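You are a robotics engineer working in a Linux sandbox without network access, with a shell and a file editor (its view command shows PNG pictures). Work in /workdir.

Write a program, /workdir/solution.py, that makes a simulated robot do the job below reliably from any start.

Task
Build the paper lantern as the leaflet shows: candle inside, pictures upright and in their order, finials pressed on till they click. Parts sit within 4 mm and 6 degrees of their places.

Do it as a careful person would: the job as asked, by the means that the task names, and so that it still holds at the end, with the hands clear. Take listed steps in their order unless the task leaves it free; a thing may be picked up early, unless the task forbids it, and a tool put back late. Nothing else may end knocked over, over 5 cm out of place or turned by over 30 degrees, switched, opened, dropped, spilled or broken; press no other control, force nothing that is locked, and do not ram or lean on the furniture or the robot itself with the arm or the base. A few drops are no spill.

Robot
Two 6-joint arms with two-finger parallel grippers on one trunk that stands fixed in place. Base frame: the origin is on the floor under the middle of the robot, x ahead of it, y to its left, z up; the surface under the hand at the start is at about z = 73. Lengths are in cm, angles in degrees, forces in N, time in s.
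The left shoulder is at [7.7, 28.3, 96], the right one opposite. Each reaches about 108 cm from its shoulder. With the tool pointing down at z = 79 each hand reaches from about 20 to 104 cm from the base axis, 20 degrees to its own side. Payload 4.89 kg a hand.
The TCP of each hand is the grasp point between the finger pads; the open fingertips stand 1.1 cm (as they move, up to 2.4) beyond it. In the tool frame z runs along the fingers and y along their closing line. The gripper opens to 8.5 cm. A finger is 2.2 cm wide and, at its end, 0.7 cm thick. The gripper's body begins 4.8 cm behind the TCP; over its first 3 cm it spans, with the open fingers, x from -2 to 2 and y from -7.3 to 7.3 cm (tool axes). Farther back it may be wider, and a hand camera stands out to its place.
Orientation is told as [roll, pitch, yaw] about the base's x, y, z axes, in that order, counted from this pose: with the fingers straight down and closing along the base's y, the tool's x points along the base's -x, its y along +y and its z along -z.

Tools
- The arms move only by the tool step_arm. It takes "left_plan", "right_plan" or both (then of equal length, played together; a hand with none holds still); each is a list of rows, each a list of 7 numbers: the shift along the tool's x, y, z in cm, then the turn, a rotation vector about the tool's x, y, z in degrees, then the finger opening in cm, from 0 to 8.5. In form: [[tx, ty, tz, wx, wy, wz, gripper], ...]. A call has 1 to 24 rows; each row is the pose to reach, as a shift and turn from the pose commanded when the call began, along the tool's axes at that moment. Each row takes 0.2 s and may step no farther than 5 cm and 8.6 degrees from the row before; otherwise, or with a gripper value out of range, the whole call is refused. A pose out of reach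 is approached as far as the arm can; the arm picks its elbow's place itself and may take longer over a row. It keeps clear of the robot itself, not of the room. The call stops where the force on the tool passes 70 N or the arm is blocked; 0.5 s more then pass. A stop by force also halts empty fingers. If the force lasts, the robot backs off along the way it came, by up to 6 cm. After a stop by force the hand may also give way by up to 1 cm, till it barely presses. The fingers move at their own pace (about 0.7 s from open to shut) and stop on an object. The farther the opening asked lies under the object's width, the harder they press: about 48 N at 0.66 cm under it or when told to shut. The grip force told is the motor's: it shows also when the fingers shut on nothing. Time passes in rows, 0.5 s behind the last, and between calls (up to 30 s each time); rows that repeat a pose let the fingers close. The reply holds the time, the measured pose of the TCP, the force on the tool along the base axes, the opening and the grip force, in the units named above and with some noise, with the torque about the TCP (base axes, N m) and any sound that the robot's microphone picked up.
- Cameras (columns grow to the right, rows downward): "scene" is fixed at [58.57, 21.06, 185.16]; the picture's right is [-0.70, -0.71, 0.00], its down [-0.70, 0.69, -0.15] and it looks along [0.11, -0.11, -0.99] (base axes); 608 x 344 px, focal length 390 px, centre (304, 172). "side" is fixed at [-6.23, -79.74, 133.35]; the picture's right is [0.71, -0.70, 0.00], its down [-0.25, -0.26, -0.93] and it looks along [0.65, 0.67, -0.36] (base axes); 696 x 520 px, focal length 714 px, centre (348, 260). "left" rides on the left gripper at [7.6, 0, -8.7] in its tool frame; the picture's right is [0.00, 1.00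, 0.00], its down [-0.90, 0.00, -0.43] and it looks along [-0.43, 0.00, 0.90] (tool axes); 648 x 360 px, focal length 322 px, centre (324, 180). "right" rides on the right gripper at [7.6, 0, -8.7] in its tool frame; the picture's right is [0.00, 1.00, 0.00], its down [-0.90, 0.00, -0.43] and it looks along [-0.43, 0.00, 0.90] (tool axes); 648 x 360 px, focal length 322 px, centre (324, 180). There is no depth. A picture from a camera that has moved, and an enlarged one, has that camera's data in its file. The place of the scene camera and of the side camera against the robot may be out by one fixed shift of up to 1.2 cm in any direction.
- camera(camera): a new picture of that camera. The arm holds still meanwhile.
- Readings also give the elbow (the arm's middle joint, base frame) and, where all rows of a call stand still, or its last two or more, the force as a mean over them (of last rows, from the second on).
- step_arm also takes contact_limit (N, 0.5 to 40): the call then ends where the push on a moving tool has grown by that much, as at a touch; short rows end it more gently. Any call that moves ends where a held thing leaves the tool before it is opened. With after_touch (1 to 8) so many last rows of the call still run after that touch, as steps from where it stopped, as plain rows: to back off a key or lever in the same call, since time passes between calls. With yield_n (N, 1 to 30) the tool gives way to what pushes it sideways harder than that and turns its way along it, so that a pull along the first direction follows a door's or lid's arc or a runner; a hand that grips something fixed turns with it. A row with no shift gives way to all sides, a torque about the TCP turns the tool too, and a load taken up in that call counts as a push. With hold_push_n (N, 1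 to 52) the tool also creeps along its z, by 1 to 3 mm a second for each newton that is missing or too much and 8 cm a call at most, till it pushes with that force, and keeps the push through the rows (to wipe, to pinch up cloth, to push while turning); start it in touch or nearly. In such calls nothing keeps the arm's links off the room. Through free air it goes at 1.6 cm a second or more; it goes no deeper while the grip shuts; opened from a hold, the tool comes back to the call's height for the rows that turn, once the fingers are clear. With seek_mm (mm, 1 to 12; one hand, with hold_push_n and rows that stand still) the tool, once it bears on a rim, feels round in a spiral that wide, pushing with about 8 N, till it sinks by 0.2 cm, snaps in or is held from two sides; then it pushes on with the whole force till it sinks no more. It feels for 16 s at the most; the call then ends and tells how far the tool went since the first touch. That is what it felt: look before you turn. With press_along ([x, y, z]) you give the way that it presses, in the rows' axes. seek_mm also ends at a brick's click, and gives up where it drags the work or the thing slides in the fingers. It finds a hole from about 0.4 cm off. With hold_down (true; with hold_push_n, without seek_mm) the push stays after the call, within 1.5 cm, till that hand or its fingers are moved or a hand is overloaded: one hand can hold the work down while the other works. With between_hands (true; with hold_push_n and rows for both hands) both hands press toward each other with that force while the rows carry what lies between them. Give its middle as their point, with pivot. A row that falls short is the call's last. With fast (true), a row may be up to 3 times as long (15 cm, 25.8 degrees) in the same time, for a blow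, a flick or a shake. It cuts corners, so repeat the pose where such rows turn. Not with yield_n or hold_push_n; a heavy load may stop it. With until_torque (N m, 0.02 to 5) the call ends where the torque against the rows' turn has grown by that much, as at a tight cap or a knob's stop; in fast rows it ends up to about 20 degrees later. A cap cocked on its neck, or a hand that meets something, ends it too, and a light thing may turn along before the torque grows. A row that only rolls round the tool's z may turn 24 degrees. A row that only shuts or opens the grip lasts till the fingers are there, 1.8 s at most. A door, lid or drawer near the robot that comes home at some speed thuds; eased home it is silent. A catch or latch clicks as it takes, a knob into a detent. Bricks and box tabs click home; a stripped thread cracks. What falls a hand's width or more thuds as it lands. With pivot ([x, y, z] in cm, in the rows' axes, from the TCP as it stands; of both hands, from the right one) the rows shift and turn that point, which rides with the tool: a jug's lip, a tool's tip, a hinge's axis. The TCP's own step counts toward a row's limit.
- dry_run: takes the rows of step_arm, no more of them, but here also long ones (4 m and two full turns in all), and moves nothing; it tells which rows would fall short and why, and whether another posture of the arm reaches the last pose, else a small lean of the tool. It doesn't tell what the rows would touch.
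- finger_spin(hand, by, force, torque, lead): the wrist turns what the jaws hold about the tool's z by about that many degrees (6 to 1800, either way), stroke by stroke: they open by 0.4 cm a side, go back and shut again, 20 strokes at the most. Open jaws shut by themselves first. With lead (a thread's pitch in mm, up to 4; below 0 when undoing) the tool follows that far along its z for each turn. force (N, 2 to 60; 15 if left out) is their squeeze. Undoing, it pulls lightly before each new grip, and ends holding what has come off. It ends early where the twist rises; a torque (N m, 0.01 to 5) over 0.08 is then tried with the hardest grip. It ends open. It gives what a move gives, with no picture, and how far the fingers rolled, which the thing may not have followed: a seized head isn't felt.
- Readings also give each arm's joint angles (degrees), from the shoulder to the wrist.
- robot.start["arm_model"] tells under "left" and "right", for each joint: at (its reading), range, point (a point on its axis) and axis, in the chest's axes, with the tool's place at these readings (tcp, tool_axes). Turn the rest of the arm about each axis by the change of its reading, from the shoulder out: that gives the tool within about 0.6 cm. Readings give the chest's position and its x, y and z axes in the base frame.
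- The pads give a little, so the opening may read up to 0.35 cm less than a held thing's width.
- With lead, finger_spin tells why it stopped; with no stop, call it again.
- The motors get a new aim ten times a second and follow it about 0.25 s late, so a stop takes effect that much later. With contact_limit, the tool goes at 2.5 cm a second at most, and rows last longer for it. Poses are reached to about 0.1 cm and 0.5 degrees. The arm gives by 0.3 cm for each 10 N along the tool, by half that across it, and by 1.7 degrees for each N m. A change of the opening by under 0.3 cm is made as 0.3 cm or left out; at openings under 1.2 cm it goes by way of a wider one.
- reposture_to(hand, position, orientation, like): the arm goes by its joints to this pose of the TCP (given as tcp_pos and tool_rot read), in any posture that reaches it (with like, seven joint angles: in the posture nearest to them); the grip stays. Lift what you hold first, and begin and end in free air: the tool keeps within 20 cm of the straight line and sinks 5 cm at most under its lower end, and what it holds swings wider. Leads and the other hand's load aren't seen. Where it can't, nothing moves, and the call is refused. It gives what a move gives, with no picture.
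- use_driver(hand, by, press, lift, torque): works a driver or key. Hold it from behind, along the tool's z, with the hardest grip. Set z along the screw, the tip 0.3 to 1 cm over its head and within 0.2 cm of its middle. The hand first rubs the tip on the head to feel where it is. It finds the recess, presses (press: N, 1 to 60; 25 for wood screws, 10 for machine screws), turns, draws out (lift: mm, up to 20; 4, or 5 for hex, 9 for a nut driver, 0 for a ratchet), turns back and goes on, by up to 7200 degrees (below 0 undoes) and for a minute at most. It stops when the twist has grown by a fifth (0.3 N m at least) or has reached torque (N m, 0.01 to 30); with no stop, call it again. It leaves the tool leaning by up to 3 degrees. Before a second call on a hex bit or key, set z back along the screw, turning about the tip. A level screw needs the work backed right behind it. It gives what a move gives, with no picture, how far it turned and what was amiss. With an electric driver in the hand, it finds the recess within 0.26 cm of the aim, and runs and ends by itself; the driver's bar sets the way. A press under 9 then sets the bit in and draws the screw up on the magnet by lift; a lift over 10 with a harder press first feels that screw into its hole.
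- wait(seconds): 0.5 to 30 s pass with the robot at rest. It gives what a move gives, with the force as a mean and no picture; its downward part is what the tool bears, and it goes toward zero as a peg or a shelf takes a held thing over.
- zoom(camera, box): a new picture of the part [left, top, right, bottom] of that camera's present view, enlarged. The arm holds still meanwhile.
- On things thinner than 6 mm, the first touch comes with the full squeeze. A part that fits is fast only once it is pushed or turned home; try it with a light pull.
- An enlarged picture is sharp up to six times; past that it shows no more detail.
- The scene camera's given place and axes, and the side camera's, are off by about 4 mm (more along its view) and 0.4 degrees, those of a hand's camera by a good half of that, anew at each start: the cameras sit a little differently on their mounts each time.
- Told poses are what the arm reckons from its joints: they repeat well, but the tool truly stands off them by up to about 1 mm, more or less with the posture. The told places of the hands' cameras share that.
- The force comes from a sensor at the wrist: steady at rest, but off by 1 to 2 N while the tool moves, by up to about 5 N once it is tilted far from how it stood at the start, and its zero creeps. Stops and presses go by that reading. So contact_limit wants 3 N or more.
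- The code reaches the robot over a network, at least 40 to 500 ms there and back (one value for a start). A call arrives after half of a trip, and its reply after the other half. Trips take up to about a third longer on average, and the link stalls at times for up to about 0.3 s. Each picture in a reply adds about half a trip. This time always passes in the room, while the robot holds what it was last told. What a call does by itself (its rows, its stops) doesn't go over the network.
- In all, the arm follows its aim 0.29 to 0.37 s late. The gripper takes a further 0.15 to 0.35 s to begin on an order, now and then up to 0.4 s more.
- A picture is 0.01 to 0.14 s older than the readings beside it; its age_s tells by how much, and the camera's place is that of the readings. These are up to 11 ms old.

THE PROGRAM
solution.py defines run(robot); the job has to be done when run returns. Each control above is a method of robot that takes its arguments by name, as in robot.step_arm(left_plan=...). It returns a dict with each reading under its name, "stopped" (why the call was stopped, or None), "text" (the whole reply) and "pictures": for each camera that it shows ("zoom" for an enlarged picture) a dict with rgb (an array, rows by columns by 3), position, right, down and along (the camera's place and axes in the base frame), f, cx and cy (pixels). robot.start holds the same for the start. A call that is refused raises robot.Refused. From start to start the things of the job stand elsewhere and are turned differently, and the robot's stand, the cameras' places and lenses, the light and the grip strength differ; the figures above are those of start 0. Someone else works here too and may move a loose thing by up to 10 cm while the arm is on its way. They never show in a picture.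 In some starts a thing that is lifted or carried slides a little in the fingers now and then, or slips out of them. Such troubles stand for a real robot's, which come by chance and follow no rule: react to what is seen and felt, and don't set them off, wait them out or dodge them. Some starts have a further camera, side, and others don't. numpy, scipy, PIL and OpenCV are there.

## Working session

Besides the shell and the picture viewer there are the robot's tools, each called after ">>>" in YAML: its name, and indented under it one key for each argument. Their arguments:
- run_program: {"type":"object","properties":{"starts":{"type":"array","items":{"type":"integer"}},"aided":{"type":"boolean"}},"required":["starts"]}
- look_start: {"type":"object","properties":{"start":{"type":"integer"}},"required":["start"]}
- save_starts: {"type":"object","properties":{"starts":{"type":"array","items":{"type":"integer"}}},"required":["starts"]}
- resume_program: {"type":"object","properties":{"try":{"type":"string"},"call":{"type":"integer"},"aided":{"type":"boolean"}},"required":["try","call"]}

Start 0 reads:
clock: 0.0
left_tcp_pos: [55.33, 34.48, 100.45]
left_tool_rot: [0.0, -0.1, 0.0]
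left_wrist_force: [0.0, 0.0, 0.0]
left_torque: [0.0, 0.0, 0.0]
left_opening: 8.52
left_grip_force: 0.0
left_joint angles: [-6.9, 1.8, 0.0, 108.8, 110.7, 90.0, -6.9]
left_elbow: [7.4, 41.52, 138.51]
right_tcp_pos: [62.74, -20.38, 101.96]
right_tool_rot: [0.0, 0.0, 0.0]
right_wrist_force: [0.0, 0.0, 0.0]
right_torque: [0.0, 0.0, 0.0]
right_opening: 8.52
right_grip_force: 0.1
right_joint angles: [8.1, 15.7, 0.0, 90.2, 105.9, 90.0, 8.1]
right_elbow: [17.33, -39.68, 136.89]
chest position: [-0.0, -0.0, 96.0]
chest axes: [[1.0, 0.0, 0.0], [0.0, 1.0, 0.0], [0.0, 0.0, 1.0]]
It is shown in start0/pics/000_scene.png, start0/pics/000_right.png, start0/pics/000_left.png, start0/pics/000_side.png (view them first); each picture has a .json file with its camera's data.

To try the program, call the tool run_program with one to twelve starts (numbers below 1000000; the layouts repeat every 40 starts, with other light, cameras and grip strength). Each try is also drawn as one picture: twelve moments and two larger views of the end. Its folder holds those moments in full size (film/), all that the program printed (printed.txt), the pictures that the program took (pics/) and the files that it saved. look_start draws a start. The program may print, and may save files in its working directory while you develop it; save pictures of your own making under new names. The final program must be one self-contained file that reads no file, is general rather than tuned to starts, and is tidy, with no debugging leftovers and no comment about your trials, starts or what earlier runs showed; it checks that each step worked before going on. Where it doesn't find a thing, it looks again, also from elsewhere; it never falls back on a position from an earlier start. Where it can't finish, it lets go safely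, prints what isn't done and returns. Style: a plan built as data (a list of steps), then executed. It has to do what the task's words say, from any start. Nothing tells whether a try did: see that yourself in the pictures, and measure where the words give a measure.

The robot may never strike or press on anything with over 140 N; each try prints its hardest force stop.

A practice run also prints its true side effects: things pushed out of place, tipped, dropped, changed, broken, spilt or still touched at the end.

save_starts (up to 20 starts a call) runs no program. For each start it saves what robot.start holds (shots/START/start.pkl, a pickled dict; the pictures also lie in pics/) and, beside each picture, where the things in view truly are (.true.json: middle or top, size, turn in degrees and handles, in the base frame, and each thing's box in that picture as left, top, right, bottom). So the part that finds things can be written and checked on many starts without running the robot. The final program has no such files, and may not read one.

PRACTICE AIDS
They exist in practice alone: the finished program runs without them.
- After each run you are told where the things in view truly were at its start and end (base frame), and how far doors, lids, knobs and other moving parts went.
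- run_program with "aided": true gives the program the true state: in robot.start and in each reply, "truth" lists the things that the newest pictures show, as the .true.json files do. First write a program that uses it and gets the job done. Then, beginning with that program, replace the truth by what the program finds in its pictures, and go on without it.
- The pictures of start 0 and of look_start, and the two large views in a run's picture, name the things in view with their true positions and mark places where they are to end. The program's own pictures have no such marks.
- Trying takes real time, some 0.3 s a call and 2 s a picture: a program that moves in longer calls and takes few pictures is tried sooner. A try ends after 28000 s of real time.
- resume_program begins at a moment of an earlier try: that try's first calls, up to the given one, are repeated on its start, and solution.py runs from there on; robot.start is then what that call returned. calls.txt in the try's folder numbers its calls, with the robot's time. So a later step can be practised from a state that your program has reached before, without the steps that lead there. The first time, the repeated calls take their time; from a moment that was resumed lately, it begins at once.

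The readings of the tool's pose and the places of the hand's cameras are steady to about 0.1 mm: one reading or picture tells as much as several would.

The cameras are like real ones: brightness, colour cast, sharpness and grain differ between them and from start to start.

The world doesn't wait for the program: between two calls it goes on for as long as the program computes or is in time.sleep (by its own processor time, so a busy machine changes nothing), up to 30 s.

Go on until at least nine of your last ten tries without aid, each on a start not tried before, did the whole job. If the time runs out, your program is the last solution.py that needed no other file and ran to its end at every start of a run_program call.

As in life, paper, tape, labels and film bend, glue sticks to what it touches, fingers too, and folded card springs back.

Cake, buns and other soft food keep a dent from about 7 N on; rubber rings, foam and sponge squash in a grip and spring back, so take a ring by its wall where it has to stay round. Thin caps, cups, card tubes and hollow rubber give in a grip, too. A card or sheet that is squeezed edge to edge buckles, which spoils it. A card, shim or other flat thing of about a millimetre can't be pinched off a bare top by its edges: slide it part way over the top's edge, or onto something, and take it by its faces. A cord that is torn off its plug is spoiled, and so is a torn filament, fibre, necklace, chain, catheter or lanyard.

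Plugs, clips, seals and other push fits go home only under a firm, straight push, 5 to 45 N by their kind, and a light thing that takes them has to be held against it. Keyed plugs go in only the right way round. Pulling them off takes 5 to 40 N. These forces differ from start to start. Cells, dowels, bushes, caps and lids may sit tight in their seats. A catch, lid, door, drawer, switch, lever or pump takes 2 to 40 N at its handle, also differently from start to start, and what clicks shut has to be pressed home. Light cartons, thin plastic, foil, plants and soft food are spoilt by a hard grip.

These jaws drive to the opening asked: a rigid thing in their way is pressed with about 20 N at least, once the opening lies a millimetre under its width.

```bash
cd /workdir; ls -laR . | head -50; cat start0/pics/*.json; nproc; free -g; python3 -c "import cv2, numpy, scipy; print(cv2.__version__, numpy.__version__, scipy.__version__)"
```

```text
.:
total 16
drwxr-xr-x  4 agent agent 4096 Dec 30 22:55 .
drwxr-xr-x 22 root  root  4096 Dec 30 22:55 ..
drwxr-xr-x  2 agent agent 4096 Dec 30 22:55 pics
drwxr-xr-x  3 agent agent 4096 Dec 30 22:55 start0

./pics:
total 8
drwxr-xr-x 2 agent agent 4096 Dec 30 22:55 .
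drwxr-xr-x 4 agent agent 4096 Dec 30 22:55 ..

./start0:
total 12
drwxr-xr-x 3 agent agent 4096 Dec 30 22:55 .
drwxr-xr-x 4 agent agent 4096 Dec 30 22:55 ..
drwxr-xr-x 2 agent agent 4096 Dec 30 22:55 pics

./start0/pics:
total 1668
drwxr-xr-x 2 agent agent   4096 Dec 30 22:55 .
drwxr-xr-x 3 agent agent   4096 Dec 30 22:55 ..
-rw-r--r-- 1 agent agent    193 Jan  1  1970 000_left.json
-rw-r--r-- 1 agent agent 322346 Jan  1  1970 000_left.png
-rw-r--r-- 1 agent agent    194 Jan  1  1970 000_right.json
-rw-r--r-- 1 agent agent 289160 Jan  1  1970 000_right.png
-rw-r--r-- 1 agent agent    197 Jan  1  1970 000_scene.json
-rw-r--r-- 1 agent agent 393827 Jan  1  1970 000_scene.png
-rw-r--r-- 1 agent agent    197 Jan  1  1970 000_side.json
-rw-r--r-- 1 agent agent 671586 Jan  1  1970 000_side.png
{"position": [47.71, 34.35, 109.04], "right": [0.0001, 1.0, 0.0003], "down": [0.9022, -0.0003, 0.4312], "along": [0.4312, 0.0002, -0.9022], "f": 321.5, "cx": 324.0, "cy": 180.0, "age_s": 0.047}{"position": [55.29, -20.42, 110.72], "right": [-0.0009, 1.0, 0.0005], "down": [0.9027, 0.0005, 0.4303], "along": [0.4303, 0.0009, -0.9027], "f": 321.5, "cx": 324.0, "cy": 180.0, "age_s": 0.026}{"position": [58.57, 21.06, 185.16], "right": [-0.7016, -0.7126, 0.0], "down": [-0.7044, 0.6936, -0.1509], "along": [0.1075, -0.1058, -0.9886], "f": 390.3, "cx": 304.0, "cy": 172.0, "age_s": 0.035}{"position": [-6.23, -79.74, 133.35], "right": [0.7134, -0.7008, 0.0], "down": [-0.2508, -0.2553, -0.9338], "along": [0.6543, 0.6661, -0.3579], "f": 714.3, "cx": 348.0, "cy": 260.0, "age_s": 0.048}2
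               total        used        free      shared  buff/cache   available
Mem:               3           0           3           0           0           3
Swap:              0           0           0
4.12.0 2.3.5 1.16.1
```

View /workdir/start0/pics/000_scene.png

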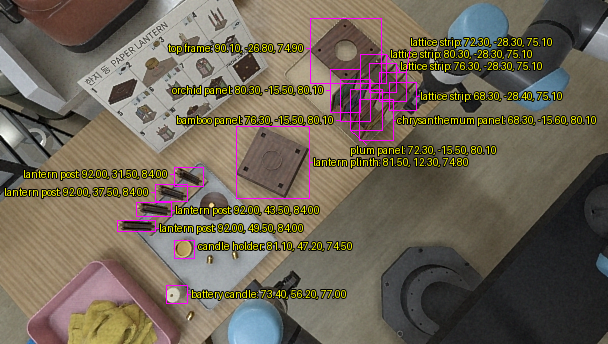

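View /workdir/start0/pics/000_side.png

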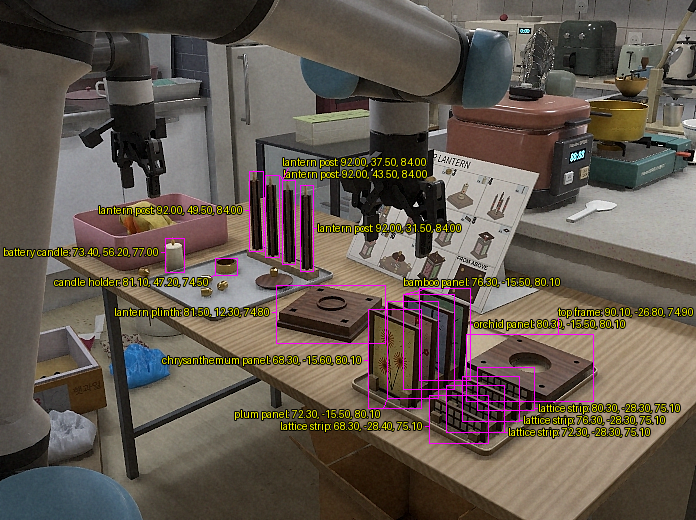

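View /workdir/start0/pics/000_left.png

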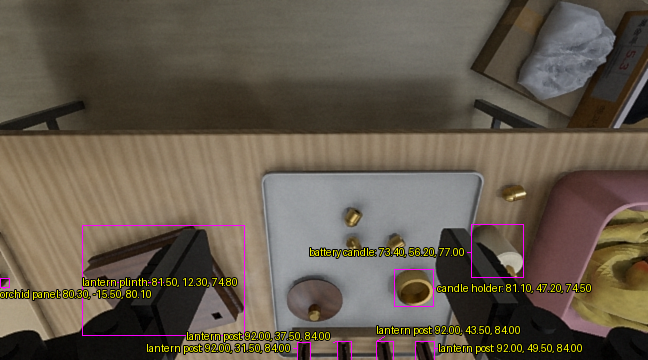

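View /workdir/start0/pics/000_right.png

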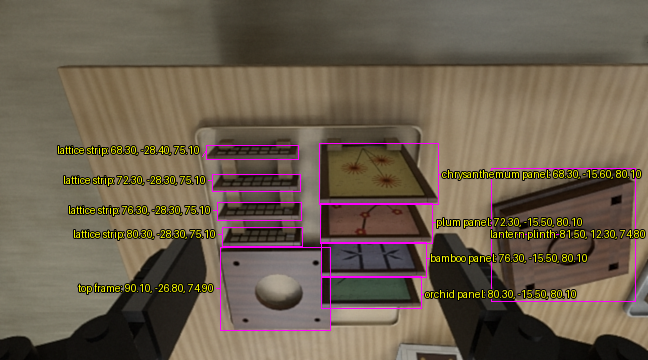

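>>> save_starts:
  starts: [0,1,2,3,4,5,6,7,8,9,10,11,12,13,14,15,16,17,18,19]

```text
shots/0: start.pkl, pics/000_scene.true.json, pics/000_right.true.json, pics/000_left.true.json, pics/000_side.true.json
shots/1: start.pkl, pics/000_scene.true.json, pics/000_right.true.json, pics/000_left.true.json, pics/000_side.true.json
shots/2: start.pkl, pics/000_scene.true.json, pics/000_right.true.json, pics/000_left.true.json, pics/000_side.true.json
shots/3: start.pkl, pics/000_scene.true.json, pics/000_right.true.json, pics/000_left.true.json, pics/000_side.true.json
shots/4: start.pkl, pics/000_scene.true.json, pics/000_right.true.json, pics/000_left.true.json, pics/000_side.true.json
shots/5: start.pkl, pics/000_scene.true.json, pics/000_right.true.json, pics/000_left.true.json, pics/000_side.true.json
shots/6: start.pkl, pics/000_scene.true.json, pics/000_right.true.json, pics/000_left.true.json, pics/000_side.true.json
shots/7: start.pkl, pics/000_scene.true.json, pics/000_right.true.json, pics/000_left.true.json, pics/000_side.true.json
shots/8: start.pkl, pics/000_scene.true.json, pics/000_right.true.json, pics/000_left.true.json, pics/000_side.true.json
shots/9: start.pkl, pics/000_scene.true.json, pics/000_right.true.json, pics/000_left.true.json, pics/000_side.true.json
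shots/10: start.pkl, pics/000_scene.true.json, pics/000_right.true.json, pics/000_left.true.json, pics/000_side.true.json
shots/11: start.pkl, pics/000_scene.true.json, pics/000_right.true.json, pics/000_left.true.json, pics/000_side.true.json
shots/12: start.pkl, pics/000_scene.true.json, pics/000_right.true.json, pics/000_left.true.json, pics/000_side.true.json
shots/13: start.pkl, pics/000_scene.true.json, pics/000_right.true.json, pics/000_left.true.json, pics/000_side.true.json
shots/14: start.pkl, pics/000_scene.true.json, pics/000_right.true.json, pics/000_left.true.json, pics/000_side.true.json
shots/15: start.pkl, pics/000_scene.true.json, pics/000_right.true.json, pics/000_left.true.json, pics/000_side.true.json
shots/16: start.pkl, pics/000_scene.true.json, pics/000_right.true.json, pics/000_left.true.json, pics/000_side.true.json
shots/17: start.pkl, pics/000_scene.true.json, pics/000_right.true.json, pics/000_left.true.json, pics/000_side.true.json
shots/18: start.pkl, pics/000_scene.true.json, pics/000_right.true.json, pics/000_left.true.json, pics/000_side.true.json
shots/19: start.pkl, pics/000_scene.true.json, pics/000_right.true.json, pics/000_left.true.json, pics/000_side.true.json
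```

```bash
cd /workdir; ls -R shots | head -30; for f in shots/0/pics/*.true.json; do echo $f; cat $f; echo; done
```

```text
shots:
0
1
10
11
12
13
14
15
16
17
18
19
2
3
4
5
6
7
8
9

shots/0:
pics
start.pkl

shots/0/pics:
000_left.json
000_left.png
000_left.true.json
shots/0/pics/000_left.true.json
{"time_s": 0.0, "things": [{"name": "lantern plinth", "centre": [81.5, 12.3, 74.8], "size": [16.0, 16.0, 3.7], "yaw": -71.0, "tilt": 0, "foot_top_z": [73.0, 76.7], "box": [82, 225, 244, 335]}, {"name": "lantern post", "centre": [92.0, 49.5, 84.0], "size": [1.8, 1.8, 21.0], "yaw": -90.0, "tilt": 0, "foot_top_z": [73.5, 94.5], "box": [415, 341, 434, 360]}, {"name": "lantern post", "centre": [92.0, 43.5, 84.0], "size": [1.8, 1.8, 21.0], "yaw": -90.0, "tilt": 0, "foot_top_z": [73.5, 94.5], "box": [376, 341, 393, 360]}, {"name": "lantern post", "centre": [92.0, 37.5, 84.0], "size": [1.8, 1.8, 21.0], "yaw": -90.0, "tilt": 0, "foot_top_z": [73.5, 94.5], "box": [337, 341, 351, 360]}, {"name": "lantern post", "centre": [92.0, 31.5, 84.0], "size": [1.8, 1.8, 21.0], "yaw": -90.0, "tilt": 0, "foot_top_z": [73.5, 94.5], "box": [297, 342, 310, 360]}, {"name": "plum panel", "centre": [72.3, -15.5, 80.1], "size": [10.0, 0.5, 13.4], "yaw": -90.0, "tilt": 1, "foot_top_z": [73.4, 86.8]}, {"name": "lattice strip", "centre": [80.3, -28.3, 75.1], "size": [10.0, 0.5, 3.4], "yaw": -90.0, "tilt": 0, "foot_top_z": [73.4, 76.8]}, {"name": "orchid panel", "centre": [80.3, -15.5, 80.1], "size": [10.0, 0.5, 13.4], "yaw": -90.0, "tilt": 1, "foot_top_z": [73.4, 86.8], "box": [0, 278, 9, 287]}, {"name": "lattice strip", "centre": [76.3, -28.3, 75.1], "size": [10.0, 0.5, 3.4], "yaw": -90.0, "tilt": 0, "foot_top_z": [73.4, 76.8]}, {"name": "chrysanthemum panel", "centre": [68.3, -15.6, 80.1], "size": [10.0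, 0.5, 13.4], "yaw": -90.0, "tilt": 1, "foot_top_z": [73.4, 86.8]}, {"name": "lattice strip", "centre": [72.3, -28.3, 75.1], "size": [10.0, 0.5, 3.4], "yaw": -90.0, "tilt": 0, "foot_top_z": [73.4, 76.8]}, {"name": "bamboo panel", "centre": [76.3, -15.5, 80.1], "size": [10.0, 0.5, 13.4], "yaw": -90.0, "tilt": 1, "foot_top_z": [73.4, 86.8]}, {"name": "lattice strip", "centre": [68.3, -28.4, 75.1], "size": [10.0, 0.5, 3.4], "yaw": -90.0, "tilt": 0, "foot_top_z": [73.4, 76.8]}, {"name": "candle holder", "centre": [81.1, 47.2, 74.5], "size": [5.0, 5.0, 2.2], "yaw": 87.0, "tilt": 0, "foot_top_z": [73.4, 75.6], "box": [394, 269, 433, 306]}, {"name": "battery candle", "centre": [73.4, 56.2, 77.0], "size": [3.8, 3.8, 8.0], "yaw": 99.0, "tilt": 0, "foot_top_z": [73.0, 81.0], "box": [471, 224, 523, 277]}, {"name": "top frame", "centre": [90.1, -26.8, 74.9], "size": [15.0, 15.0, 1.0], "yaw": -90.0, "tilt": 0, "foot_top_z": [74.4, 75.4]}]}
shots/0/pics/000_right.true.json
{"time_s": 0.0, "things": [{"name": "lantern plinth", "centre": [81.5, 12.3, 74.8], "size": [16.0, 16.0, 3.7], "yaw": -71.0, "tilt": 0, "foot_top_z": [73.0, 76.7], "box": [491, 168, 635, 301]}, {"name": "lantern post", "centre": [92.0, 49.5, 84.0], "size": [1.8, 1.8, 21.0], "yaw": -90.0, "tilt": 0, "foot_top_z": [73.5, 94.5]}, {"name": "lantern post", "centre": [92.0, 43.5, 84.0], "size": [1.8, 1.8, 21.0], "yaw": -90.0, "tilt": 0, "foot_top_z": [73.5, 94.5]}, {"name": "lantern post", "centre": [92.0, 37.5, 84.0], "size": [1.8, 1.8, 21.0], "yaw": -90.0, "tilt": 0, "foot_top_z": [73.5, 94.5]}, {"name": "lantern post", "centre": [92.0, 31.5, 84.0], "size": [1.8, 1.8, 21.0], "yaw": -90.0, "tilt": 0, "foot_top_z": [73.5, 94.5]}, {"name": "plum panel", "centre": [72.3, -15.5, 80.1], "size": [10.0, 0.5, 13.4], "yaw": -90.0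, "tilt": 1, "foot_top_z": [73.4, 86.8], "box": [320, 203, 432, 243]}, {"name": "lattice strip", "centre": [80.3, -28.3, 75.1], "size": [10.0, 0.5, 3.4], "yaw": -90.0, "tilt": 0, "foot_top_z": [73.4, 76.8], "box": [222, 227, 302, 246]}, {"name": "orchid panel", "centre": [80.3, -15.5, 80.1], "size": [10.0, 0.5, 13.4], "yaw": -90.0, "tilt": 1, "foot_top_z": [73.4, 86.8], "box": [321, 276, 421, 308]}, {"name": "lattice strip", "centre": [76.3, -28.3, 75.1], "size": [10.0, 0.5, 3.4], "yaw": -90.0, "tilt": 0, "foot_top_z": [73.4, 76.8], "box": [217, 202, 301, 220]}, {"name": "chrysanthemum panel", "centre": [68.3, -15.6, 80.1], "size": [10.0, 0.5, 13.4], "yaw": -90.0, "tilt": 1, "foot_top_z": [73.4, 86.8], "box": [319, 143, 438, 204]}, {"name": "lattice strip", "centre": [72.3, -28.3, 75.1], "size": [10.0, 0.5, 3.4], "yaw": -90.0, "tilt": 0, "foot_top_z": [73.4, 76.8], "box": [212, 174, 300, 191]}, {"name": "bamboo panel", "centre": [76.3, -15.5, 80.1], "size": [10.0, 0.5, 13.4], "yaw": -90.0, "tilt": 1, "foot_top_z": [73.4, 86.8], "box": [321, 242, 426, 277]}, {"name": "lattice strip", "centre": [68.3, -28.4, 75.1], "size": [10.0, 0.5, 3.4], "yaw": -90.0, "tilt": 0, "foot_top_z": [73.4, 76.8], "box": [206, 145, 298, 159]}, {"name": "candle holder", "centre": [81.1, 47.2, 74.5], "size": [5.0, 5.0, 2.2], "yaw": 87.0, "tilt": 0, "foot_top_z": [73.4, 75.6]}, {"name": "battery candle", "centre": [73.4, 56.2, 77.0], "size": [3.8, 3.8, 8.0], "yaw": 99.0, "tilt": 0, "foot_top_z": [73.0, 81.0]}, {"name": "top frame", "centre": [90.1, -26.8, 74.9], "size": [15.0, 15.0, 1.0], "yaw": -90.0, "tilt": 0, "foot_top_z": [74.4, 75.4], "box": [220, 247, 330, 330]}]}
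shots/0/pics/000_scene.true.json
{"time_s": 0.0, "things": [{"name": "lantern plinth", "centre": [81.5, 12.3, 74.8], "size": [16.0, 16.0, 3.7], "yaw": -71.0, "tilt": 0, "foot_top_z": [73.0, 76.7], "box": [236, 126, 309, 198]}, {"name": "lantern post", "centre": [92.0, 49.5, 84.0], "size": [1.8, 1.8, 21.0], "yaw": -90.0, "tilt": 0, "foot_top_z": [73.5, 94.5], "box": [117, 220, 155, 231]}, {"name": "lantern post", "centre": [92.0, 43.5, 84.0], "size": [1.8, 1.8, 21.0], "yaw": -90.0, "tilt": 0, "foot_top_z": [73.5, 94.5], "box": [136, 202, 171, 216]}, {"name": "lantern post", "centre": [92.0, 37.5, 84.0], "size": [1.8, 1.8, 21.0], "yaw": -90.0, "tilt": 0, "foot_top_z": [73.5, 94.5], "box": [155, 184, 187, 201]}, {"name": "lantern post", "centre": [92.0, 31.5, 84.0], "size": [1.8, 1.8, 21.0], "yaw": -90.0, "tilt": 0, "foot_top_z": [73.5, 94.5], "box": [174, 167, 203, 186]}, {"name": "plum panel", "centre": [72.3, -15.5, 80.1], "size": [10.0, 0.5, 13.4], "yaw": -90.0, "tilt": 1, "foot_top_z": [73.4, 86.8], "box": [350, 89, 382, 130]}, {"name": "lattice strip", "centre": [80.3, -28.3, 75.1], "size": [10.0, 0.5, 3.4], "yaw": -90.0, "tilt": 0, "foot_top_z": [73.4, 76.8], "box": [360, 54, 386, 83]}, {"name": "orchid panel", "centre": [80.3, -15.5, 80.1], "size": [10.0, 0.5, 13.4], "yaw": -90.0, "tilt": 1, "foot_top_z": [73.4, 86.8], "box": [330, 69, 360, 112]}, {"name": "lattice strip", "centre": [76.3, -28.3, 75.1], "size": [10.0, 0.5, 3.4], "yaw": -90.0, "tilt": 0, "foot_top_z": [73.4, 76.8], "box": [369, 63, 396, 92]}, {"name": "chrysanthemum panel", "centre": [68.3, -15.6, 80.1], "size": [10.0, 0.5, 13.4], "yaw": -90.0, "tilt": 1, "foot_top_z": [73.4, 86.8], "box": [359, 99, 393, 140]}, {"name": "lattice strip", "centre": [72.3, -28.3, 75.1], "size": [10.0, 0.5, 3.4], "yaw":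 -90.0, "tilt": 0, "foot_top_z": [73.4, 76.8], "box": [379, 72, 406, 101]}, {"name": "bamboo panel", "centre": [76.3, -15.5, 80.1], "size": [10.0, 0.5, 13.4], "yaw": -90.0, "tilt": 1, "foot_top_z": [73.4, 86.8], "box": [340, 79, 370, 121]}, {"name": "lattice strip", "centre": [68.3, -28.4, 75.1], "size": [10.0, 0.5, 3.4], "yaw": -90.0, "tilt": 0, "foot_top_z": [73.4, 76.8], "box": [389, 82, 416, 110]}, {"name": "candle holder", "centre": [81.1, 47.2, 74.5], "size": [5.0, 5.0, 2.2], "yaw": 87.0, "tilt": 0, "foot_top_z": [73.4, 75.6], "box": [174, 240, 194, 258]}, {"name": "battery candle", "centre": [73.4, 56.2, 77.0], "size": [3.8, 3.8, 8.0], "yaw": 99.0, "tilt": 0, "foot_top_z": [73.0, 81.0], "box": [166, 285, 187, 303]}, {"name": "top frame", "centre": [90.1, -26.8, 74.9], "size": [15.0, 15.0, 1.0], "yaw": -90.0, "tilt": 0, "foot_top_z": [74.4, 75.4], "box": [310, 18, 381, 83]}]}
shots/0/pics/000_side.true.json
{"time_s": 0.0, "things": [{"name": "lantern plinth", "centre": [81.5, 12.3, 74.8], "size": [16.0, 16.0, 3.7], "yaw": -71.0, "tilt": 0, "foot_top_z": [73.0, 76.7], "box": [276, 285, 385, 343]}, {"name": "lantern post", "centre": [92.0, 49.5, 84.0], "size": [1.8, 1.8, 21.0], "yaw": -90.0, "tilt": 0, "foot_top_z": [73.5, 94.5], "box": [249, 171, 263, 251]}, {"name": "lantern post", "centre": [92.0, 43.5, 84.0], "size": [1.8, 1.8, 21.0], "yaw": -90.0, "tilt": 0, "foot_top_z": [73.5, 94.5], "box": [265, 175, 279, 257]}, {"name": "lantern post", "centre": [92.0, 37.5, 84.0], "size": [1.8, 1.8, 21.0], "yaw": -90.0, "tilt": 0, "foot_top_z": [73.5, 94.5], "box": [282, 180, 295, 264]}, {"name": "lantern post", "centre": [92.0, 31.5, 84.0], "size": [1.8, 1.8, 21.0], "yaw": -90.0, "tilt": 0, "foot_top_z": [73.5, 94.5], "box": [300, 185, 313, 271]}, {"name": "plum panel", "centre":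 [72.3, -15.5, 80.1], "size": [10.0, 0.5, 13.4], "yaw": -90.0, "tilt": 1, "foot_top_z": [73.4, 86.8], "box": [387, 301, 438, 398]}, {"name": "lattice strip", "centre": [80.3, -28.3, 75.1], "size": [10.0, 0.5, 3.4], "yaw": -90.0, "tilt": 0, "foot_top_z": [73.4, 76.8], "box": [477, 367, 534, 410]}, {"name": "orchid panel", "centre": [80.3, -15.5, 80.1], "size": [10.0, 0.5, 13.4], "yaw": -90.0, "tilt": 1, "foot_top_z": [73.4, 86.8], "box": [419, 288, 470, 380]}, {"name": "lattice strip", "centre": [76.3, -28.3, 75.1], "size": [10.0, 0.5, 3.4], "yaw": -90.0, "tilt": 0, "foot_top_z": [73.4, 76.8], "box": [462, 376, 519, 421]}, {"name": "chrysanthemum panel", "centre": [68.3, -15.6, 80.1], "size": [10.0, 0.5, 13.4], "yaw": -90.0, "tilt": 1, "foot_top_z": [73.4, 86.8], "box": [368, 309, 421, 408]}, {"name": "lattice strip", "centre": [72.3, -28.3, 75.1], "size": [10.0, 0.5, 3.4], "yaw": -90.0, "tilt": 0, "foot_top_z": [73.4, 76.8], "box": [446, 385, 504, 432]}, {"name": "bamboo panel", "centre": [76.3, -15.5, 80.1], "size": [10.0, 0.5, 13.4], "yaw": -90.0, "tilt": 1, "foot_top_z": [73.4, 86.8], "box": [403, 294, 454, 389]}, {"name": "lattice strip", "centre": [68.3, -28.4, 75.1], "size": [10.0, 0.5, 3.4], "yaw": -90.0, "tilt": 0, "foot_top_z": [73.4, 76.8], "box": [429, 395, 488, 443]}, {"name": "candle holder", "centre": [81.1, 47.2, 74.5], "size": [5.0, 5.0, 2.2], "yaw": 87.0, "tilt": 0, "foot_top_z": [73.4, 75.6], "box": [215, 258, 237, 275]}, {"name": "battery candle", "centre": [73.4, 56.2, 77.0], "size": [3.8, 3.8, 8.0], "yaw": 99.0, "tilt": 0, "foot_top_z": [73.0, 81.0], "box": [165, 238, 184, 272]}, {"name": "top frame", "centre": [90.1, -26.8, 74.9], "size": [15.0, 15.0, 1.0], "yaw": -90.0, "tilt": 0, "foot_top_z": [74.4, 75.4], "box": [466, 334, 593, 401]}]}
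```

>>> save_starts:
  starts: [20,21,22,23,24,25,26,27,28,29,30,31,32,33,34,35,36,37,38,39]

```text
shots/20: start.pkl, pics/000_scene.true.json, pics/000_right.true.json, pics/000_left.true.json, pics/000_side.true.json
shots/21: start.pkl, pics/000_scene.true.json, pics/000_right.true.json, pics/000_left.true.json, pics/000_side.true.json
shots/22: start.pkl, pics/000_scene.true.json, pics/000_right.true.json, pics/000_left.true.json, pics/000_side.true.json
shots/23: start.pkl, pics/000_scene.true.json, pics/000_right.true.json, pics/000_left.true.json, pics/000_side.true.json
shots/24: start.pkl, pics/000_scene.true.json, pics/000_right.true.json, pics/000_left.true.json, pics/000_side.true.json
shots/25: start.pkl, pics/000_scene.true.json, pics/000_right.true.json, pics/000_left.true.json, pics/000_side.true.json
shots/26: start.pkl, pics/000_scene.true.json, pics/000_right.true.json, pics/000_left.true.json, pics/000_side.true.json
shots/27: start.pkl, pics/000_scene.true.json, pics/000_right.true.json, pics/000_left.true.json, pics/000_side.true.json
shots/28: start.pkl, pics/000_scene.true.json, pics/000_right.true.json, pics/000_left.true.json, pics/000_side.true.json
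shots/29: start.pkl, pics/000_scene.true.json, pics/000_right.true.json, pics/000_left.true.json, pics/000_side.true.json
shots/30: start.pkl, pics/000_scene.true.json, pics/000_right.true.json, pics/000_left.true.json, pics/000_side.true.json
shots/31: start.pkl, pics/000_scene.true.json, pics/000_right.true.json, pics/000_left.true.json, pics/000_side.true.json
shots/32: start.pkl, pics/000_scene.true.json, pics/000_right.true.json, pics/000_left.true.json, pics/000_side.true.json
shots/33: start.pkl, pics/000_scene.true.json, pics/000_right.true.json, pics/000_left.true.json, pics/000_side.true.json
shots/34: start.pkl, pics/000_scene.true.json, pics/000_right.true.json, pics/000_left.true.json, pics/000_side.true.json
shots/35: start.pkl, pics/000_scene.true.json, pics/000_right.true.json, pics/000_left.true.json, pics/000_side.true.json
shots/36: start.pkl, pics/000_scene.true.json, pics/000_right.true.json, pics/000_left.true.json, pics/000_side.true.json
shots/37: start.pkl, pics/000_scene.true.json, pics/000_right.true.json, pics/000_left.true.json, pics/000_side.true.json
shots/38: start.pkl, pics/000_scene.true.json, pics/000_right.true.json, pics/000_left.true.json, pics/000_side.true.json
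shots/39: start.pkl, pics/000_scene.true.json, pics/000_right.true.json, pics/000_left.true.json, pics/000_side.true.json
```

```bash
cd /workdir; cat > solution.py <<'EOF'
def run(robot):
    print(robot.start.keys())
    print(robot.start["text"])
    print(robot.start["arm_model"])
    print(dir(robot))
    r = robot.zoom(camera="scene", box=[60, 0, 290, 150])
    print(r["text"])
    print({k:v for k,v in r["pictures"]["zoom"].items() if k!="rgb"}, r["pictures"]["zoom"]["rgb"].shape)
    robot.zoom(camera="scene", box=[70, 40, 190, 150])
    robot.zoom(camera="scene", box=[160, 0, 280, 110])
    robot.zoom(camera="side", box=[340, 140, 550, 320])
    robot.zoom(camera="side", box=[130, 160, 330, 330])
    robot.zoom(camera="side", box=[260, 260, 400, 360])
    robot.zoom(camera="side", box=[340, 280, 610, 460])
EOF
python3 - <<'EOF'
import pickle
s=pickle.load(open('/workdir/shots/0/start.pkl','rb'))
for k,v in s.items():
    if k!='pictures': print(k,v)
EOF
```

```text
stopped None
text clock: 0.0
left_tcp_pos: [55.33, 34.48, 100.45]
left_tool_rot: [0.0, -0.1, 0.0]
left_wrist_force: [0.0, 0.0, 0.0]
left_torque: [0.0, 0.0, 0.0]
left_opening: 8.52
left_grip_force: 0.0
left_joint angles: [-6.9, 1.8, 0.0, 108.8, 110.7, 90.0, -6.9]
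left_elbow: [7.4, 41.52, 138.51]
right_tcp_pos: [62.74, -20.38, 101.96]
right_tool_rot: [0.0, 0.0, 0.0]
right_wrist_force: [0.0, 0.0, 0.0]
right_torque: [0.0, 0.0, 0.0]
right_opening: 8.52
right_grip_force: 0.1
right_joint angles: [8.1, 15.7, 0.0, 90.2, 105.9, 90.0, 8.1]
right_elbow: [17.33, -39.68, 136.89]
chest position: [-0.0, -0.0, 96.0]
chest axes: [[1.0, 0.0, 0.0], [0.0, 1.0, 0.0], [0.0, 0.0, 1.0]]
clock 0.0
left_tcp_pos [55.33, 34.48, 100.45]
left_tool_rot [0.0, -0.1, 0.0]
left_wrist_force [0.0, 0.0, 0.0]
left_torque [0.0, 0.0, 0.0]
left_opening 8.52
left_grip_force 0.0
left_joint angles [-6.9, 1.8, 0.0, 108.8, 110.7, 90.0, -6.9]
left_elbow [7.4, 41.52, 138.51]
right_tcp_pos [62.74, -20.38, 101.96]
right_tool_rot [0.0, 0.0, 0.0]
right_wrist_force [0.0, 0.0, 0.0]
right_torque [0.0, 0.0, 0.0]
right_opening 8.52
right_grip_force 0.1
right_joint angles [8.1, 15.7, 0.0, 90.2, 105.9, 90.0, 8.1]
right_elbow [17.33, -39.68, 136.89]
chest position [-0.0, -0.0, 96.0]
chest axes [[1.0, 0.0, 0.0], [0.0, 1.0, 0.0], [0.0, 0.0, 1.0]]
arm_model {'left': {'at': [-6.92, 1.84, 0.0, 108.8, 110.69, 89.99, -6.93], 'range': [[-170.0, 170.0], [-95.0, 112.0], [0.0, 0.0], [2.0, 164.0], [-66.0, 273.0], [-170.0, 170.0], [-175.0, 175.0]], 'point': [[6.0, 42.0, 0.0], [7.66, 28.3, 0.0], [7.66, 28.3, 0.0], [7.44, 41.47, 42.48], [43.86, 45.89, 28.66], [45.38, 33.28, 28.66], [55.32, 34.48, 18.67]], 'axis': [[0.0, 0.0, -1.0], [-0.1204, 0.9927, 0.0], [0.0, 0.0, 0.0], [-0.1204, 0.9927, 0.0], [0.1204, -0.9927, 0.0], [0.9927, 0.1204, 0.0009], [-0.0009, 0.0001, 1.0]], 'slides': [False, False, False, False, False, False, False], 'tcp': [55.33, 34.48, 4.46], 'tool_axes': [[-1.0, 0.0002, -0.0009], [0.0002, 1.0, -0.0001], [0.0009, -0.0001, -1.0]]}, 'right': {'at': [8.1, 15.73, 0.0, 90.17, 105.9, 89.98, 8.06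], 'range': [[-170.0, 170.0], [-95.0, 112.0], [0.0, 0.0], [2.0, 164.0], [-66.0, 273.0], [-170.0, 170.0], [-175.0, 175.0]], 'point': [[6.0, -42.0, 0.0], [4.06, -28.34, 0.0], [4.06, -28.34, 0.0], [17.31, -39.68, 40.91], [54.63, -34.37, 30.17], [52.84, -21.8, 30.17], [62.74, -20.39, 20.17]], 'axis': [[0.0, 0.0, 1.0], [-0.1409, 0.99, 0.0], [0.0, 0.0, 0.0], [-0.1409, 0.99, 0.0], [0.1409, -0.99, 0.0], [-0.99, -0.1409, 0.0001], [-0.0001, 0.0003, -1.0]], 'slides': [False, False, False, False, False, False, False], 'tcp': [62.74, -20.38, 5.96], 'tool_axes': [[-1.0, -0.0007, 0.0001], [-0.0007, 1.0, 0.0003], [-0.0001, 0.0003, -1.0]]}}
```

>>> run_program:
  starts: [0]

```text
start 0: the program ran to its end; ended at 3 s after 7 calls; force stops 0; side effects: none; picture: runs/003_start0/film.png
truly, at the start (base frame, cm): lantern plinth middle [81.5, 12.3, 74.8], turned -71.0 degrees; lantern post middle [92.0, 49.5, 84.0], turned -90.0 degrees; lantern post middle [92.0, 43.5, 84.0], turned -90.0 degrees; lantern post middle [92.0, 37.5, 84.0], turned -90.0 degrees; lantern post middle [92.0, 31.5, 84.0], turned -90.0 degrees; plum panel middle [72.3, -15.5, 80.1], turned -90.0 degrees; lattice strip middle [80.3, -28.3, 75.1], turned -90.0 degrees; orchid panel middle [80.3, -15.5, 80.1], turned -90.0 degrees; lattice strip middle [76.3, -28.3, 75.1], turned -90.0 degrees; chrysanthemum panel middle [68.3, -15.6, 80.1], turned -90.0 degrees; lattice strip middle [72.3, -28.3, 75.1], turned -90.0 degrees; bamboo panel middle [76.3, -15.5, 80.1], turned -90.0 degrees; lattice strip middle [68.3, -28.4, 75.1], turned -90.0 degrees; candle holder middle [81.1, 47.2, 74.5], turned 87.0 degrees; battery candle middle [73.4, 56.2, 77.0], turned 99.0 degrees; top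 frame middle [90.1, -26.8, 74.9], turned -90.0 degrees
truly, at the end (base frame, cm): lantern plinth middle [81.5, 12.3, 74.8], turned -71.0 degrees; lantern post middle [92.0, 49.5, 84.0], turned -90.0 degrees; lantern post middle [92.0, 43.5, 84.0], turned -90.0 degrees; lantern post middle [92.0, 37.5, 84.0], turned -90.0 degrees; lantern post middle [92.0, 31.5, 84.0], turned -90.0 degrees; plum panel middle [72.3, -15.5, 80.1], turned -90.0 degrees; lattice strip middle [80.3, -28.3, 75.1], turned -90.0 degrees; orchid panel middle [80.3, -15.5, 80.1], turned -90.0 degrees; lattice strip middle [76.3, -28.3, 75.1], turned -90.0 degrees; chrysanthemum panel middle [68.3, -15.6, 80.1], turned -90.0 degrees; lattice strip middle [72.3, -28.3, 75.1], turned -90.0 degrees; bamboo panel middle [76.3, -15.5, 80.1], turned -90.0 degrees; lattice strip middle [68.3, -28.4, 75.1], turned -90.0 degrees; candle holder middle [81.1, 47.2, 74.5], turned 87.0 degrees; battery candle middle [73.4, 56.2, 77.0], turned 99.0 degrees; top frame middle [90.1, -26.8, 74.9], turned -90.0 degrees
96]
right_tool_rot: [0.0, 0.0, 0.0]
right_wrist_force: [0.0, 0.0, 0.0]
right_torque: [0.0, 0.0, 0.0]
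right_opening: 8.52
right_grip_force: 0.1
right_joint angles: [8.1, 15.7, 0.0, 90.2, 105.9, 90.0, 8.1]
right_elbow: [17.33, -39.68, 136.89]
chest position: [-0.0, -0.0, 96.0]
chest axes: [[1.0, 0.0, 0.0], [0.0, 1.0, 0.0], [0.0, 0.0, 1.0]]
{'left': {'at': [-6.92, 1.84, 0.0, 108.8, 110.69, 89.99, -6.93], 'range': [[-170.0, 170.0], [-95.0, 112.0], [0.0, 0.0], [2.0, 164.0], [-66.0, 273.0], [-170.0, 170.0], [-175.0, 175.0]], 'point': [[6.0, 42.0, 0.0], [7.66, 28.3, 0.0], [7.66, 28.3, 0.0], [7.44, 41.47, 42.48], [43.86, 45.89, 28.66], [45.38, 33.28, 28.66], [55.32, 34.48, 18.67]], 'axis': [[0.0, 0.0, -1.0], [-0.1204, 0.9927, 0.0], [0.0, 0.0, 0.0], [-0.1204, 0.9927, 0.0], [0.1204, -0.9927, 0.0], [0.9927, 0.1204, 0.0009], [-0.0009, 0.0001, 1.0]], 'slides': [False, False, False, False, False, False, False], 'tcp': [55.33, 34.48, 4.46], 'tool_axes': [[-1.0, 0.0002, -0.0009], [0.0002, 1.0, -0.0001], [0.0009, -0.0001, -1.0]]}, 'right': {'at': [8.1, 15.73, 0.0, 90.17, 105.9, 89.98, 8.06], 'range': [[-170.0, 170.0], [-95.0, 112.0], [0.0, 0.0], [2.0, 164.0], [-66.0, 273.0], [-170.0, 170.0], [-175.0, 175.0]], 'point': [[6.0, -42.0, 0.0], [4.06, -28.34, 0.0], [4.06, -28.34, 0.0], [17.31, -39.68, 40.91], [54.63, -34.37, 30.17], [52.84, -21.8, 30.17], [62.74, -20.39, 20.17]], 'axis': [[0.0, 0.0, 1.0], [-0.1409, 0.99, 0.0], [0.0, 0.0, 0.0], [-0.1409, 0.99, 0.0], [0.1409, -0.99, 0.0], [-0.99, -0.1409, 0.0001], [-0.0001, 0.0003, -1.0]], 'slides': [False, False, False, False, False, False, False], 'tcp': [62.74, -20.38, 5.96], 'tool_axes': [[-1.0, -0.0007, 0.0001], [-0.0007, 1.0, 0.0003], [-0.0001, 0.0003, -1.0]]}}
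['Refused', '__class__', '__copy__', '__deepcopy__', '__delattr__', '__dict__', '__dir__', '__doc__', '__eq__', '__firstlineno__', '__format__', '__ge__', '__getattr__', '__getattribute__', '__getstate__', '__gt__', '__hash__', '__init__', '__init_subclass__', '__le__', '__lt__', '__module__', '__ne__', '__new__', '__reduce__', '__reduce_ex__', '__repr__', '__setattr__', '__sizeof__', '__static_attributes__', '__str__', '__subclasshook__', '__weakref__', '_answer', '_n', 'start']
2.29 times; it has an f, cx and cy of its own
{'position': array([ 58.57,  21.06, 185.16]), 'right': array([-0.7016, -0.7126,  0.    ]), 'down': array([-0.7044,  0.6936, -0.1509]), 'along': array([ 0.1075, -0.1058, -0.9886]), 'f': 895.0, 'cx': 599.8, 'cy': 394.5, 'age_s': 0.025} (344, 608, 3)
```

```bash
cd /workdir; mkdir -p dev; python3 - <<'EOF'
import pickle, numpy as np, cv2
for g in range(0,40,10):
    ims=[]
    for i in range(g,g+10):
        s=pickle.load(open(f'/workdir/shots/{i}/start.pkl','rb'))
        p=s['pictures']
        im=p['scene']['rgb'].copy()
        print(i,{k:(v['rgb'].shape[:2],round(v['f'])) for k,v in p.items()}, np.round(p['scene']['position'],0), np.round(p['side']['position'],0) if 'side' in p else None, s['left_tcp_pos'], s['right_tcp_pos'])
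        im=cv2.resize(im,(608,344))
        cv2.putText(im,str(i),(5,25),0,1,(255,255,0),2)
        ims.append(im)
    ims+= [np.zeros_like(ims[0])]*2
    M=np.vstack([np.hstack(ims[k:k+3]) for k in range(0,12,3)])
    cv2.imwrite(f'dev/m{g}.png',M[:,:,::-1])
EOF
```

```text
0 {'scene': ((344, 608), 390), 'right': ((360, 648), 322), 'left': ((360, 648), 322), 'side': ((520, 696), 714)} [ 59.  21. 185.] [ -6. -80. 133.] [55.33, 34.48, 100.45] [62.74, -20.38, 101.96]
1 {'scene': ((344, 608), 458), 'right': ((360, 648), 322), 'left': ((360, 648), 322), 'side': ((520, 696), 683)} [ 49.  17. 186.] [ 48. 105. 107.] [63.75, 33.29, 108.63] [64.55, -24.4, 107.84]
2 {'scene': ((344, 608), 384), 'right': ((360, 648), 322), 'left': ((360, 648), 322), 'side': ((520, 696), 695)} [ 55.  15. 186.] [ 19. -53. 125.] [61.79, 49.86, 100.08] [54.79, -11.84, 107.25]
3 {'scene': ((344, 608), 385), 'right': ((360, 648), 322), 'left': ((360, 648), 322), 'side': ((520, 696), 714)} [ 55.   6. 186.] [ -2. -94. 122.] [64.38, 39.66, 103.46] [62.24, -20.47, 110.38]
4 {'scene': ((344, 608), 473), 'right': ((360, 648), 322), 'left': ((360, 648), 322), 'side': ((520, 696), 711)} [ 54.  15. 187.] [ 40. -69. 115.] [59.83, 39.63, 101.59] [63.1, -16.6, 106.53]
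5 {'scene': ((344, 608), 446), 'right': ((360, 648), 322), 'left': ((360, 648), 322), 'side': ((520, 696), 645)} [ 54.  13. 188.] [ 28. -67. 120.] [67.09, 39.04, 101.72] [63.7, -20.2, 102.63]
6 {'scene': ((344, 608), 473), 'right': ((360, 648), 322), 'left': ((360, 648), 322), 'side': ((520, 696), 714)} [ 42.  48. 217.] [ 39. -65. 112.] [53.57, 46.3, 107.26] [65.85, -18.23, 104.27]
7 {'scene': ((344, 608), 375), 'right': ((360, 648), 322), 'left': ((360, 648), 322), 'side': ((520, 696), 641)} [ 53.  19. 184.] [ 41. -84. 113.] [52.75, 19.0, 108.68] [50.1, -25.14, 103.31]
8 {'scene': ((344, 608), 386), 'right': ((360, 648), 322), 'left': ((360, 648), 322), 'side': ((520, 696), 573)} [ 61. -17. 185.] [ 50. -80. 129.] [61.63, 33.41, 109.58] [63.49, -25.27, 110.09]
9 {'scene': ((344, 608), 454), 'right': ((360, 648), 322), 'left': ((360, 648), 322), 'side': ((520, 696), 646)} [ 57.  12. 187.] [ 30. -69. 119.] [48.58, 27.98, 110.16] [66.74, -27.3, 105.54]
10 {'scene': ((344, 608), 450), 'right': ((360, 648), 322), 'left': ((360, 648), 322), 'side': ((520, 696), 637)} [ 57. -19. 187.] [ 44. -96. 116.] [62.53, 22.83, 105.05] [57.54, -27.17, 108.64]
11 {'scene': ((344, 608), 425), 'right': ((360, 648), 322), 'left': ((360, 648), 322), 'side': ((520, 696), 624)} [ 56.  15. 188.] [ 21. -70. 129.] [64.97, 33.83, 107.61] [66.26, -25.58, 108.28]
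12 {'scene': ((344, 608), 359), 'right': ((360, 648), 322), 'left': ((360, 648), 322), 'side': ((520, 696), 714)} [ 69.   7. 188.] [  20. -117.  141.] [53.91, 15.34, 106.41] [55.57, -29.69, 103.89]
13 {'scene': ((344, 608), 447), 'right': ((360, 648), 322), 'left': ((360, 648), 322), 'side': ((520, 696), 623)} [ 51.   6. 182.] [ 62. -68. 112.] [53.69, 43.76, 108.6] [55.87, -4.29, 108.61]
14 {'scene': ((344, 608), 473), 'right': ((360, 648), 322), 'left': ((360, 648), 322), 'side': ((520, 696), 651)} [ 58.  -4. 188.] [ 39. -83. 116.] [60.21, 27.27, 108.27] [62.25, -17.42, 100.38]
15 {'scene': ((344, 608), 428), 'right': ((360, 648), 322), 'left': ((360, 648), 322), 'side': ((520, 696), 714)} [ 57.  22. 188.] [  4. -99. 119.] [60.63, 26.31, 102.73] [61.67, -21.56, 100.62]
16 {'scene': ((344, 608), 387), 'right': ((360, 648), 322), 'left': ((360, 648), 322), 'side': ((520, 696), 640)} [ 51.   8. 182.] [ 48. -84. 113.] [66.05, 38.49, 103.23] [52.02, -20.87, 103.19]
17 {'scene': ((344, 608), 473), 'right': ((360, 648), 322), 'left': ((360, 648), 322), 'side': ((520, 696), 696)} [ 44.  29. 219.] [ 24. -67. 113.] [60.82, 37.67, 109.49] [55.17, -10.09, 101.97]
18 {'scene': ((344, 608), 473), 'right': ((360, 648), 322), 'left': ((360, 648), 322), 'side': ((520, 696), 626)} [ 58.  12. 187.] [ 49. -72. 119.] [59.79, 33.15, 103.34] [53.61, -16.4, 100.91]
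19 {'scene': ((344, 608), 444), 'right': ((360, 648), 322), 'left': ((360, 648), 322), 'side': ((520, 696), 621)} [ 50.  26. 185.] [ 47. -89. 118.] [52.84, 18.71, 109.96] [55.79, -25.0, 101.59]
20 {'scene': ((344, 608), 430), 'right': ((360, 648), 322), 'left': ((360, 648), 322), 'side': ((520, 696), 698)} [ 55.  -0. 188.] [ 33. -84. 116.] [62.16, 27.0, 107.03] [61.41, -32.55, 103.43]
21 {'scene': ((344, 608), 392), 'right': ((360, 648), 322), 'left': ((360, 648), 322), 'side': ((520, 696), 610)} [ 47.  -9. 185.] [ 37. -75. 120.] [69.71, 33.39, 101.13] [55.09, -10.24, 102.63]
22 {'scene': ((344, 608), 473), 'right': ((360, 648), 322), 'left': ((360, 648), 322), 'side': ((520, 696), 702)} [ 36.  -9. 216.] [ 56.  94. 111.] [65.82, 34.65, 106.14] [62.7, -24.36, 101.28]
23 {'scene': ((344, 608), 473), 'right': ((360, 648), 322), 'left': ((360, 648), 322), 'side': ((520, 696), 654)} [ 89.   5. 189.] [ 49. -89. 113.] [53.37, 17.14, 109.33] [59.34, -25.2, 104.68]
24 {'scene': ((344, 608), 412), 'right': ((360, 648), 322), 'left': ((360, 648), 322), 'side': ((520, 696), 610)} [ 57.  29. 179.] [ 60. -87. 113.] [57.95, 33.85, 100.33] [60.51, -25.82, 100.85]
25 {'scene': ((344, 608), 372), 'right': ((360, 648), 322), 'left': ((360, 648), 322), 'side': ((520, 696), 714)} [ 55. -10. 187.] [-15. -98. 112.] [69.2, 30.07, 103.16] [54.14, -26.92, 104.35]
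26 {'scene': ((344, 608), 427), 'right': ((360, 648), 322), 'left': ((360, 648), 322), 'side': ((520, 696), 626)} [ 54.  29. 183.] [ 57. -80. 116.] [56.69, 27.58, 106.73] [68.18, -18.89, 100.91]
27 {'scene': ((344, 608), 473), 'right': ((360, 648), 322), 'left': ((360, 648), 322), 'side': ((520, 696), 714)} [ 51.  27. 194.] [ 36. 111. 114.] [36.49, 64.59, 102.85] [58.69, -14.35, 102.87]
28 {'scene': ((344, 608), 327), 'right': ((360, 648), 322), 'left': ((360, 648), 322), 'side': ((520, 696), 677)} [ 51.  33. 182.] [ 27. -81. 114.] [53.7, 16.0, 108.69] [70.3, -27.59, 99.53]
29 {'scene': ((344, 608), 385), 'right': ((360, 648), 322), 'left': ((360, 648), 322), 'side': ((520, 696), 704)} [ 44. -18. 180.] [ 22. -73. 107.] [68.55, 32.22, 104.1] [51.68, -21.75, 103.87]
30 {'scene': ((344, 608), 338), 'right': ((360, 648), 322), 'left': ((360, 648), 322), 'side': ((520, 696), 633)} [ 60.  -0. 188.] [ 10. -62. 110.] [58.78, 33.99, 102.14] [58.09, -21.56, 104.05]
31 {'scene': ((344, 608), 381), 'right': ((360, 648), 322), 'left': ((360, 648), 322), 'side': ((520, 696), 578)} [ 58.  -2. 184.] [ 76. 106. 129.] [64.13, 45.47, 108.23] [53.59, -16.35, 109.08]
32 {'scene': ((344, 608), 446), 'right': ((360, 648), 322), 'left': ((360, 648), 322), 'side': ((520, 696), 695)} [ 61.  11. 189.] [ 23. -66. 131.] [63.04, 25.43, 107.91] [69.88, -30.53, 100.91]
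33 {'scene': ((344, 608), 405), 'right': ((360, 648), 322), 'left': ((360, 648), 322), 'side': ((520, 696), 714)} [ 47.   3. 183.] [-11. -86. 114.] [50.0, 25.37, 109.97] [61.76, -29.35, 99.73]
34 {'scene': ((344, 608), 390), 'right': ((360, 648), 322), 'left': ((360, 648), 322), 'side': ((520, 696), 714)} [ 49.  15. 186.] [ 24. 161. 139.] [53.77, 15.72, 108.53] [57.94, -28.56, 100.06]
35 {'scene': ((344, 608), 368), 'right': ((360, 648), 322), 'left': ((360, 648), 322), 'side': ((520, 696), 714)} [ 61. -14. 185.] [  28. -107.  133.] [60.2, 33.79, 101.83] [59.43, -20.04, 104.7]
36 {'scene': ((344, 608), 473), 'right': ((360, 648), 322), 'left': ((360, 648), 322), 'side': ((520, 696), 714)} [ 65.  -1. 186.] [  42. -119.  124.] [64.81, 25.26, 101.86] [64.85, -21.31, 100.32]
37 {'scene': ((344, 608), 338), 'right': ((360, 648), 322), 'left': ((360, 648), 322), 'side': ((520, 696), 608)} [ 51. -17. 181.] [ 32. -69. 127.] [62.85, 35.52, 106.74] [53.73, -15.8, 106.35]
38 {'scene': ((344, 608), 433), 'right': ((360, 648), 322), 'left': ((360, 648), 322), 'side': ((520, 696), 693)} [ 58.  27. 185.] [ 20. -54. 113.] [70.38, 36.46, 103.62] [61.65, -16.46, 107.7]
39 {'scene': ((344, 608), 419), 'right': ((360, 648), 322), 'left': ((360, 648), 322), 'side': ((520, 696), 704)} [ 53.  -1. 186.] [ 28. -70. 110.] [52.93, 37.24, 109.47] [53.26, -17.5, 101.34]
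```

```bash
cd /workdir; ls -R runs/003_start0 | head -50; cat runs/003_start0/calls.txt
```

```text
runs/003_start0:
calls.txt
film
film.png
pics
printed.txt
solution.py

runs/003_start0/film:
00_0s.png
01_0s.png
02_0s.png
03_0s.png
04_0s.png
05_0s.png
06_3s.png
07_3s.png
08_3s.png
09_3s.png
10_3s.png
11_3s.png

runs/003_start0/pics:
000_left.json
000_left.png
000_right.json
000_right.png
000_scene.json
000_scene.png
000_side.json
000_side.png
001_zoom.json
001_zoom.png
002_zoom.json
002_zoom.png
003_zoom.json
003_zoom.png
004_zoom.json
004_zoom.png
005_zoom.json
005_zoom.png
006_zoom.json
006_zoom.png
007_zoom.json
007_zoom.png
1 0.2 s zoom
2 0.6 s zoom
3 1.1 s zoom
4 1.6 s zoom
5 2.0 s zoom
6 2.5 s zoom
7 2.9 s zoom
```

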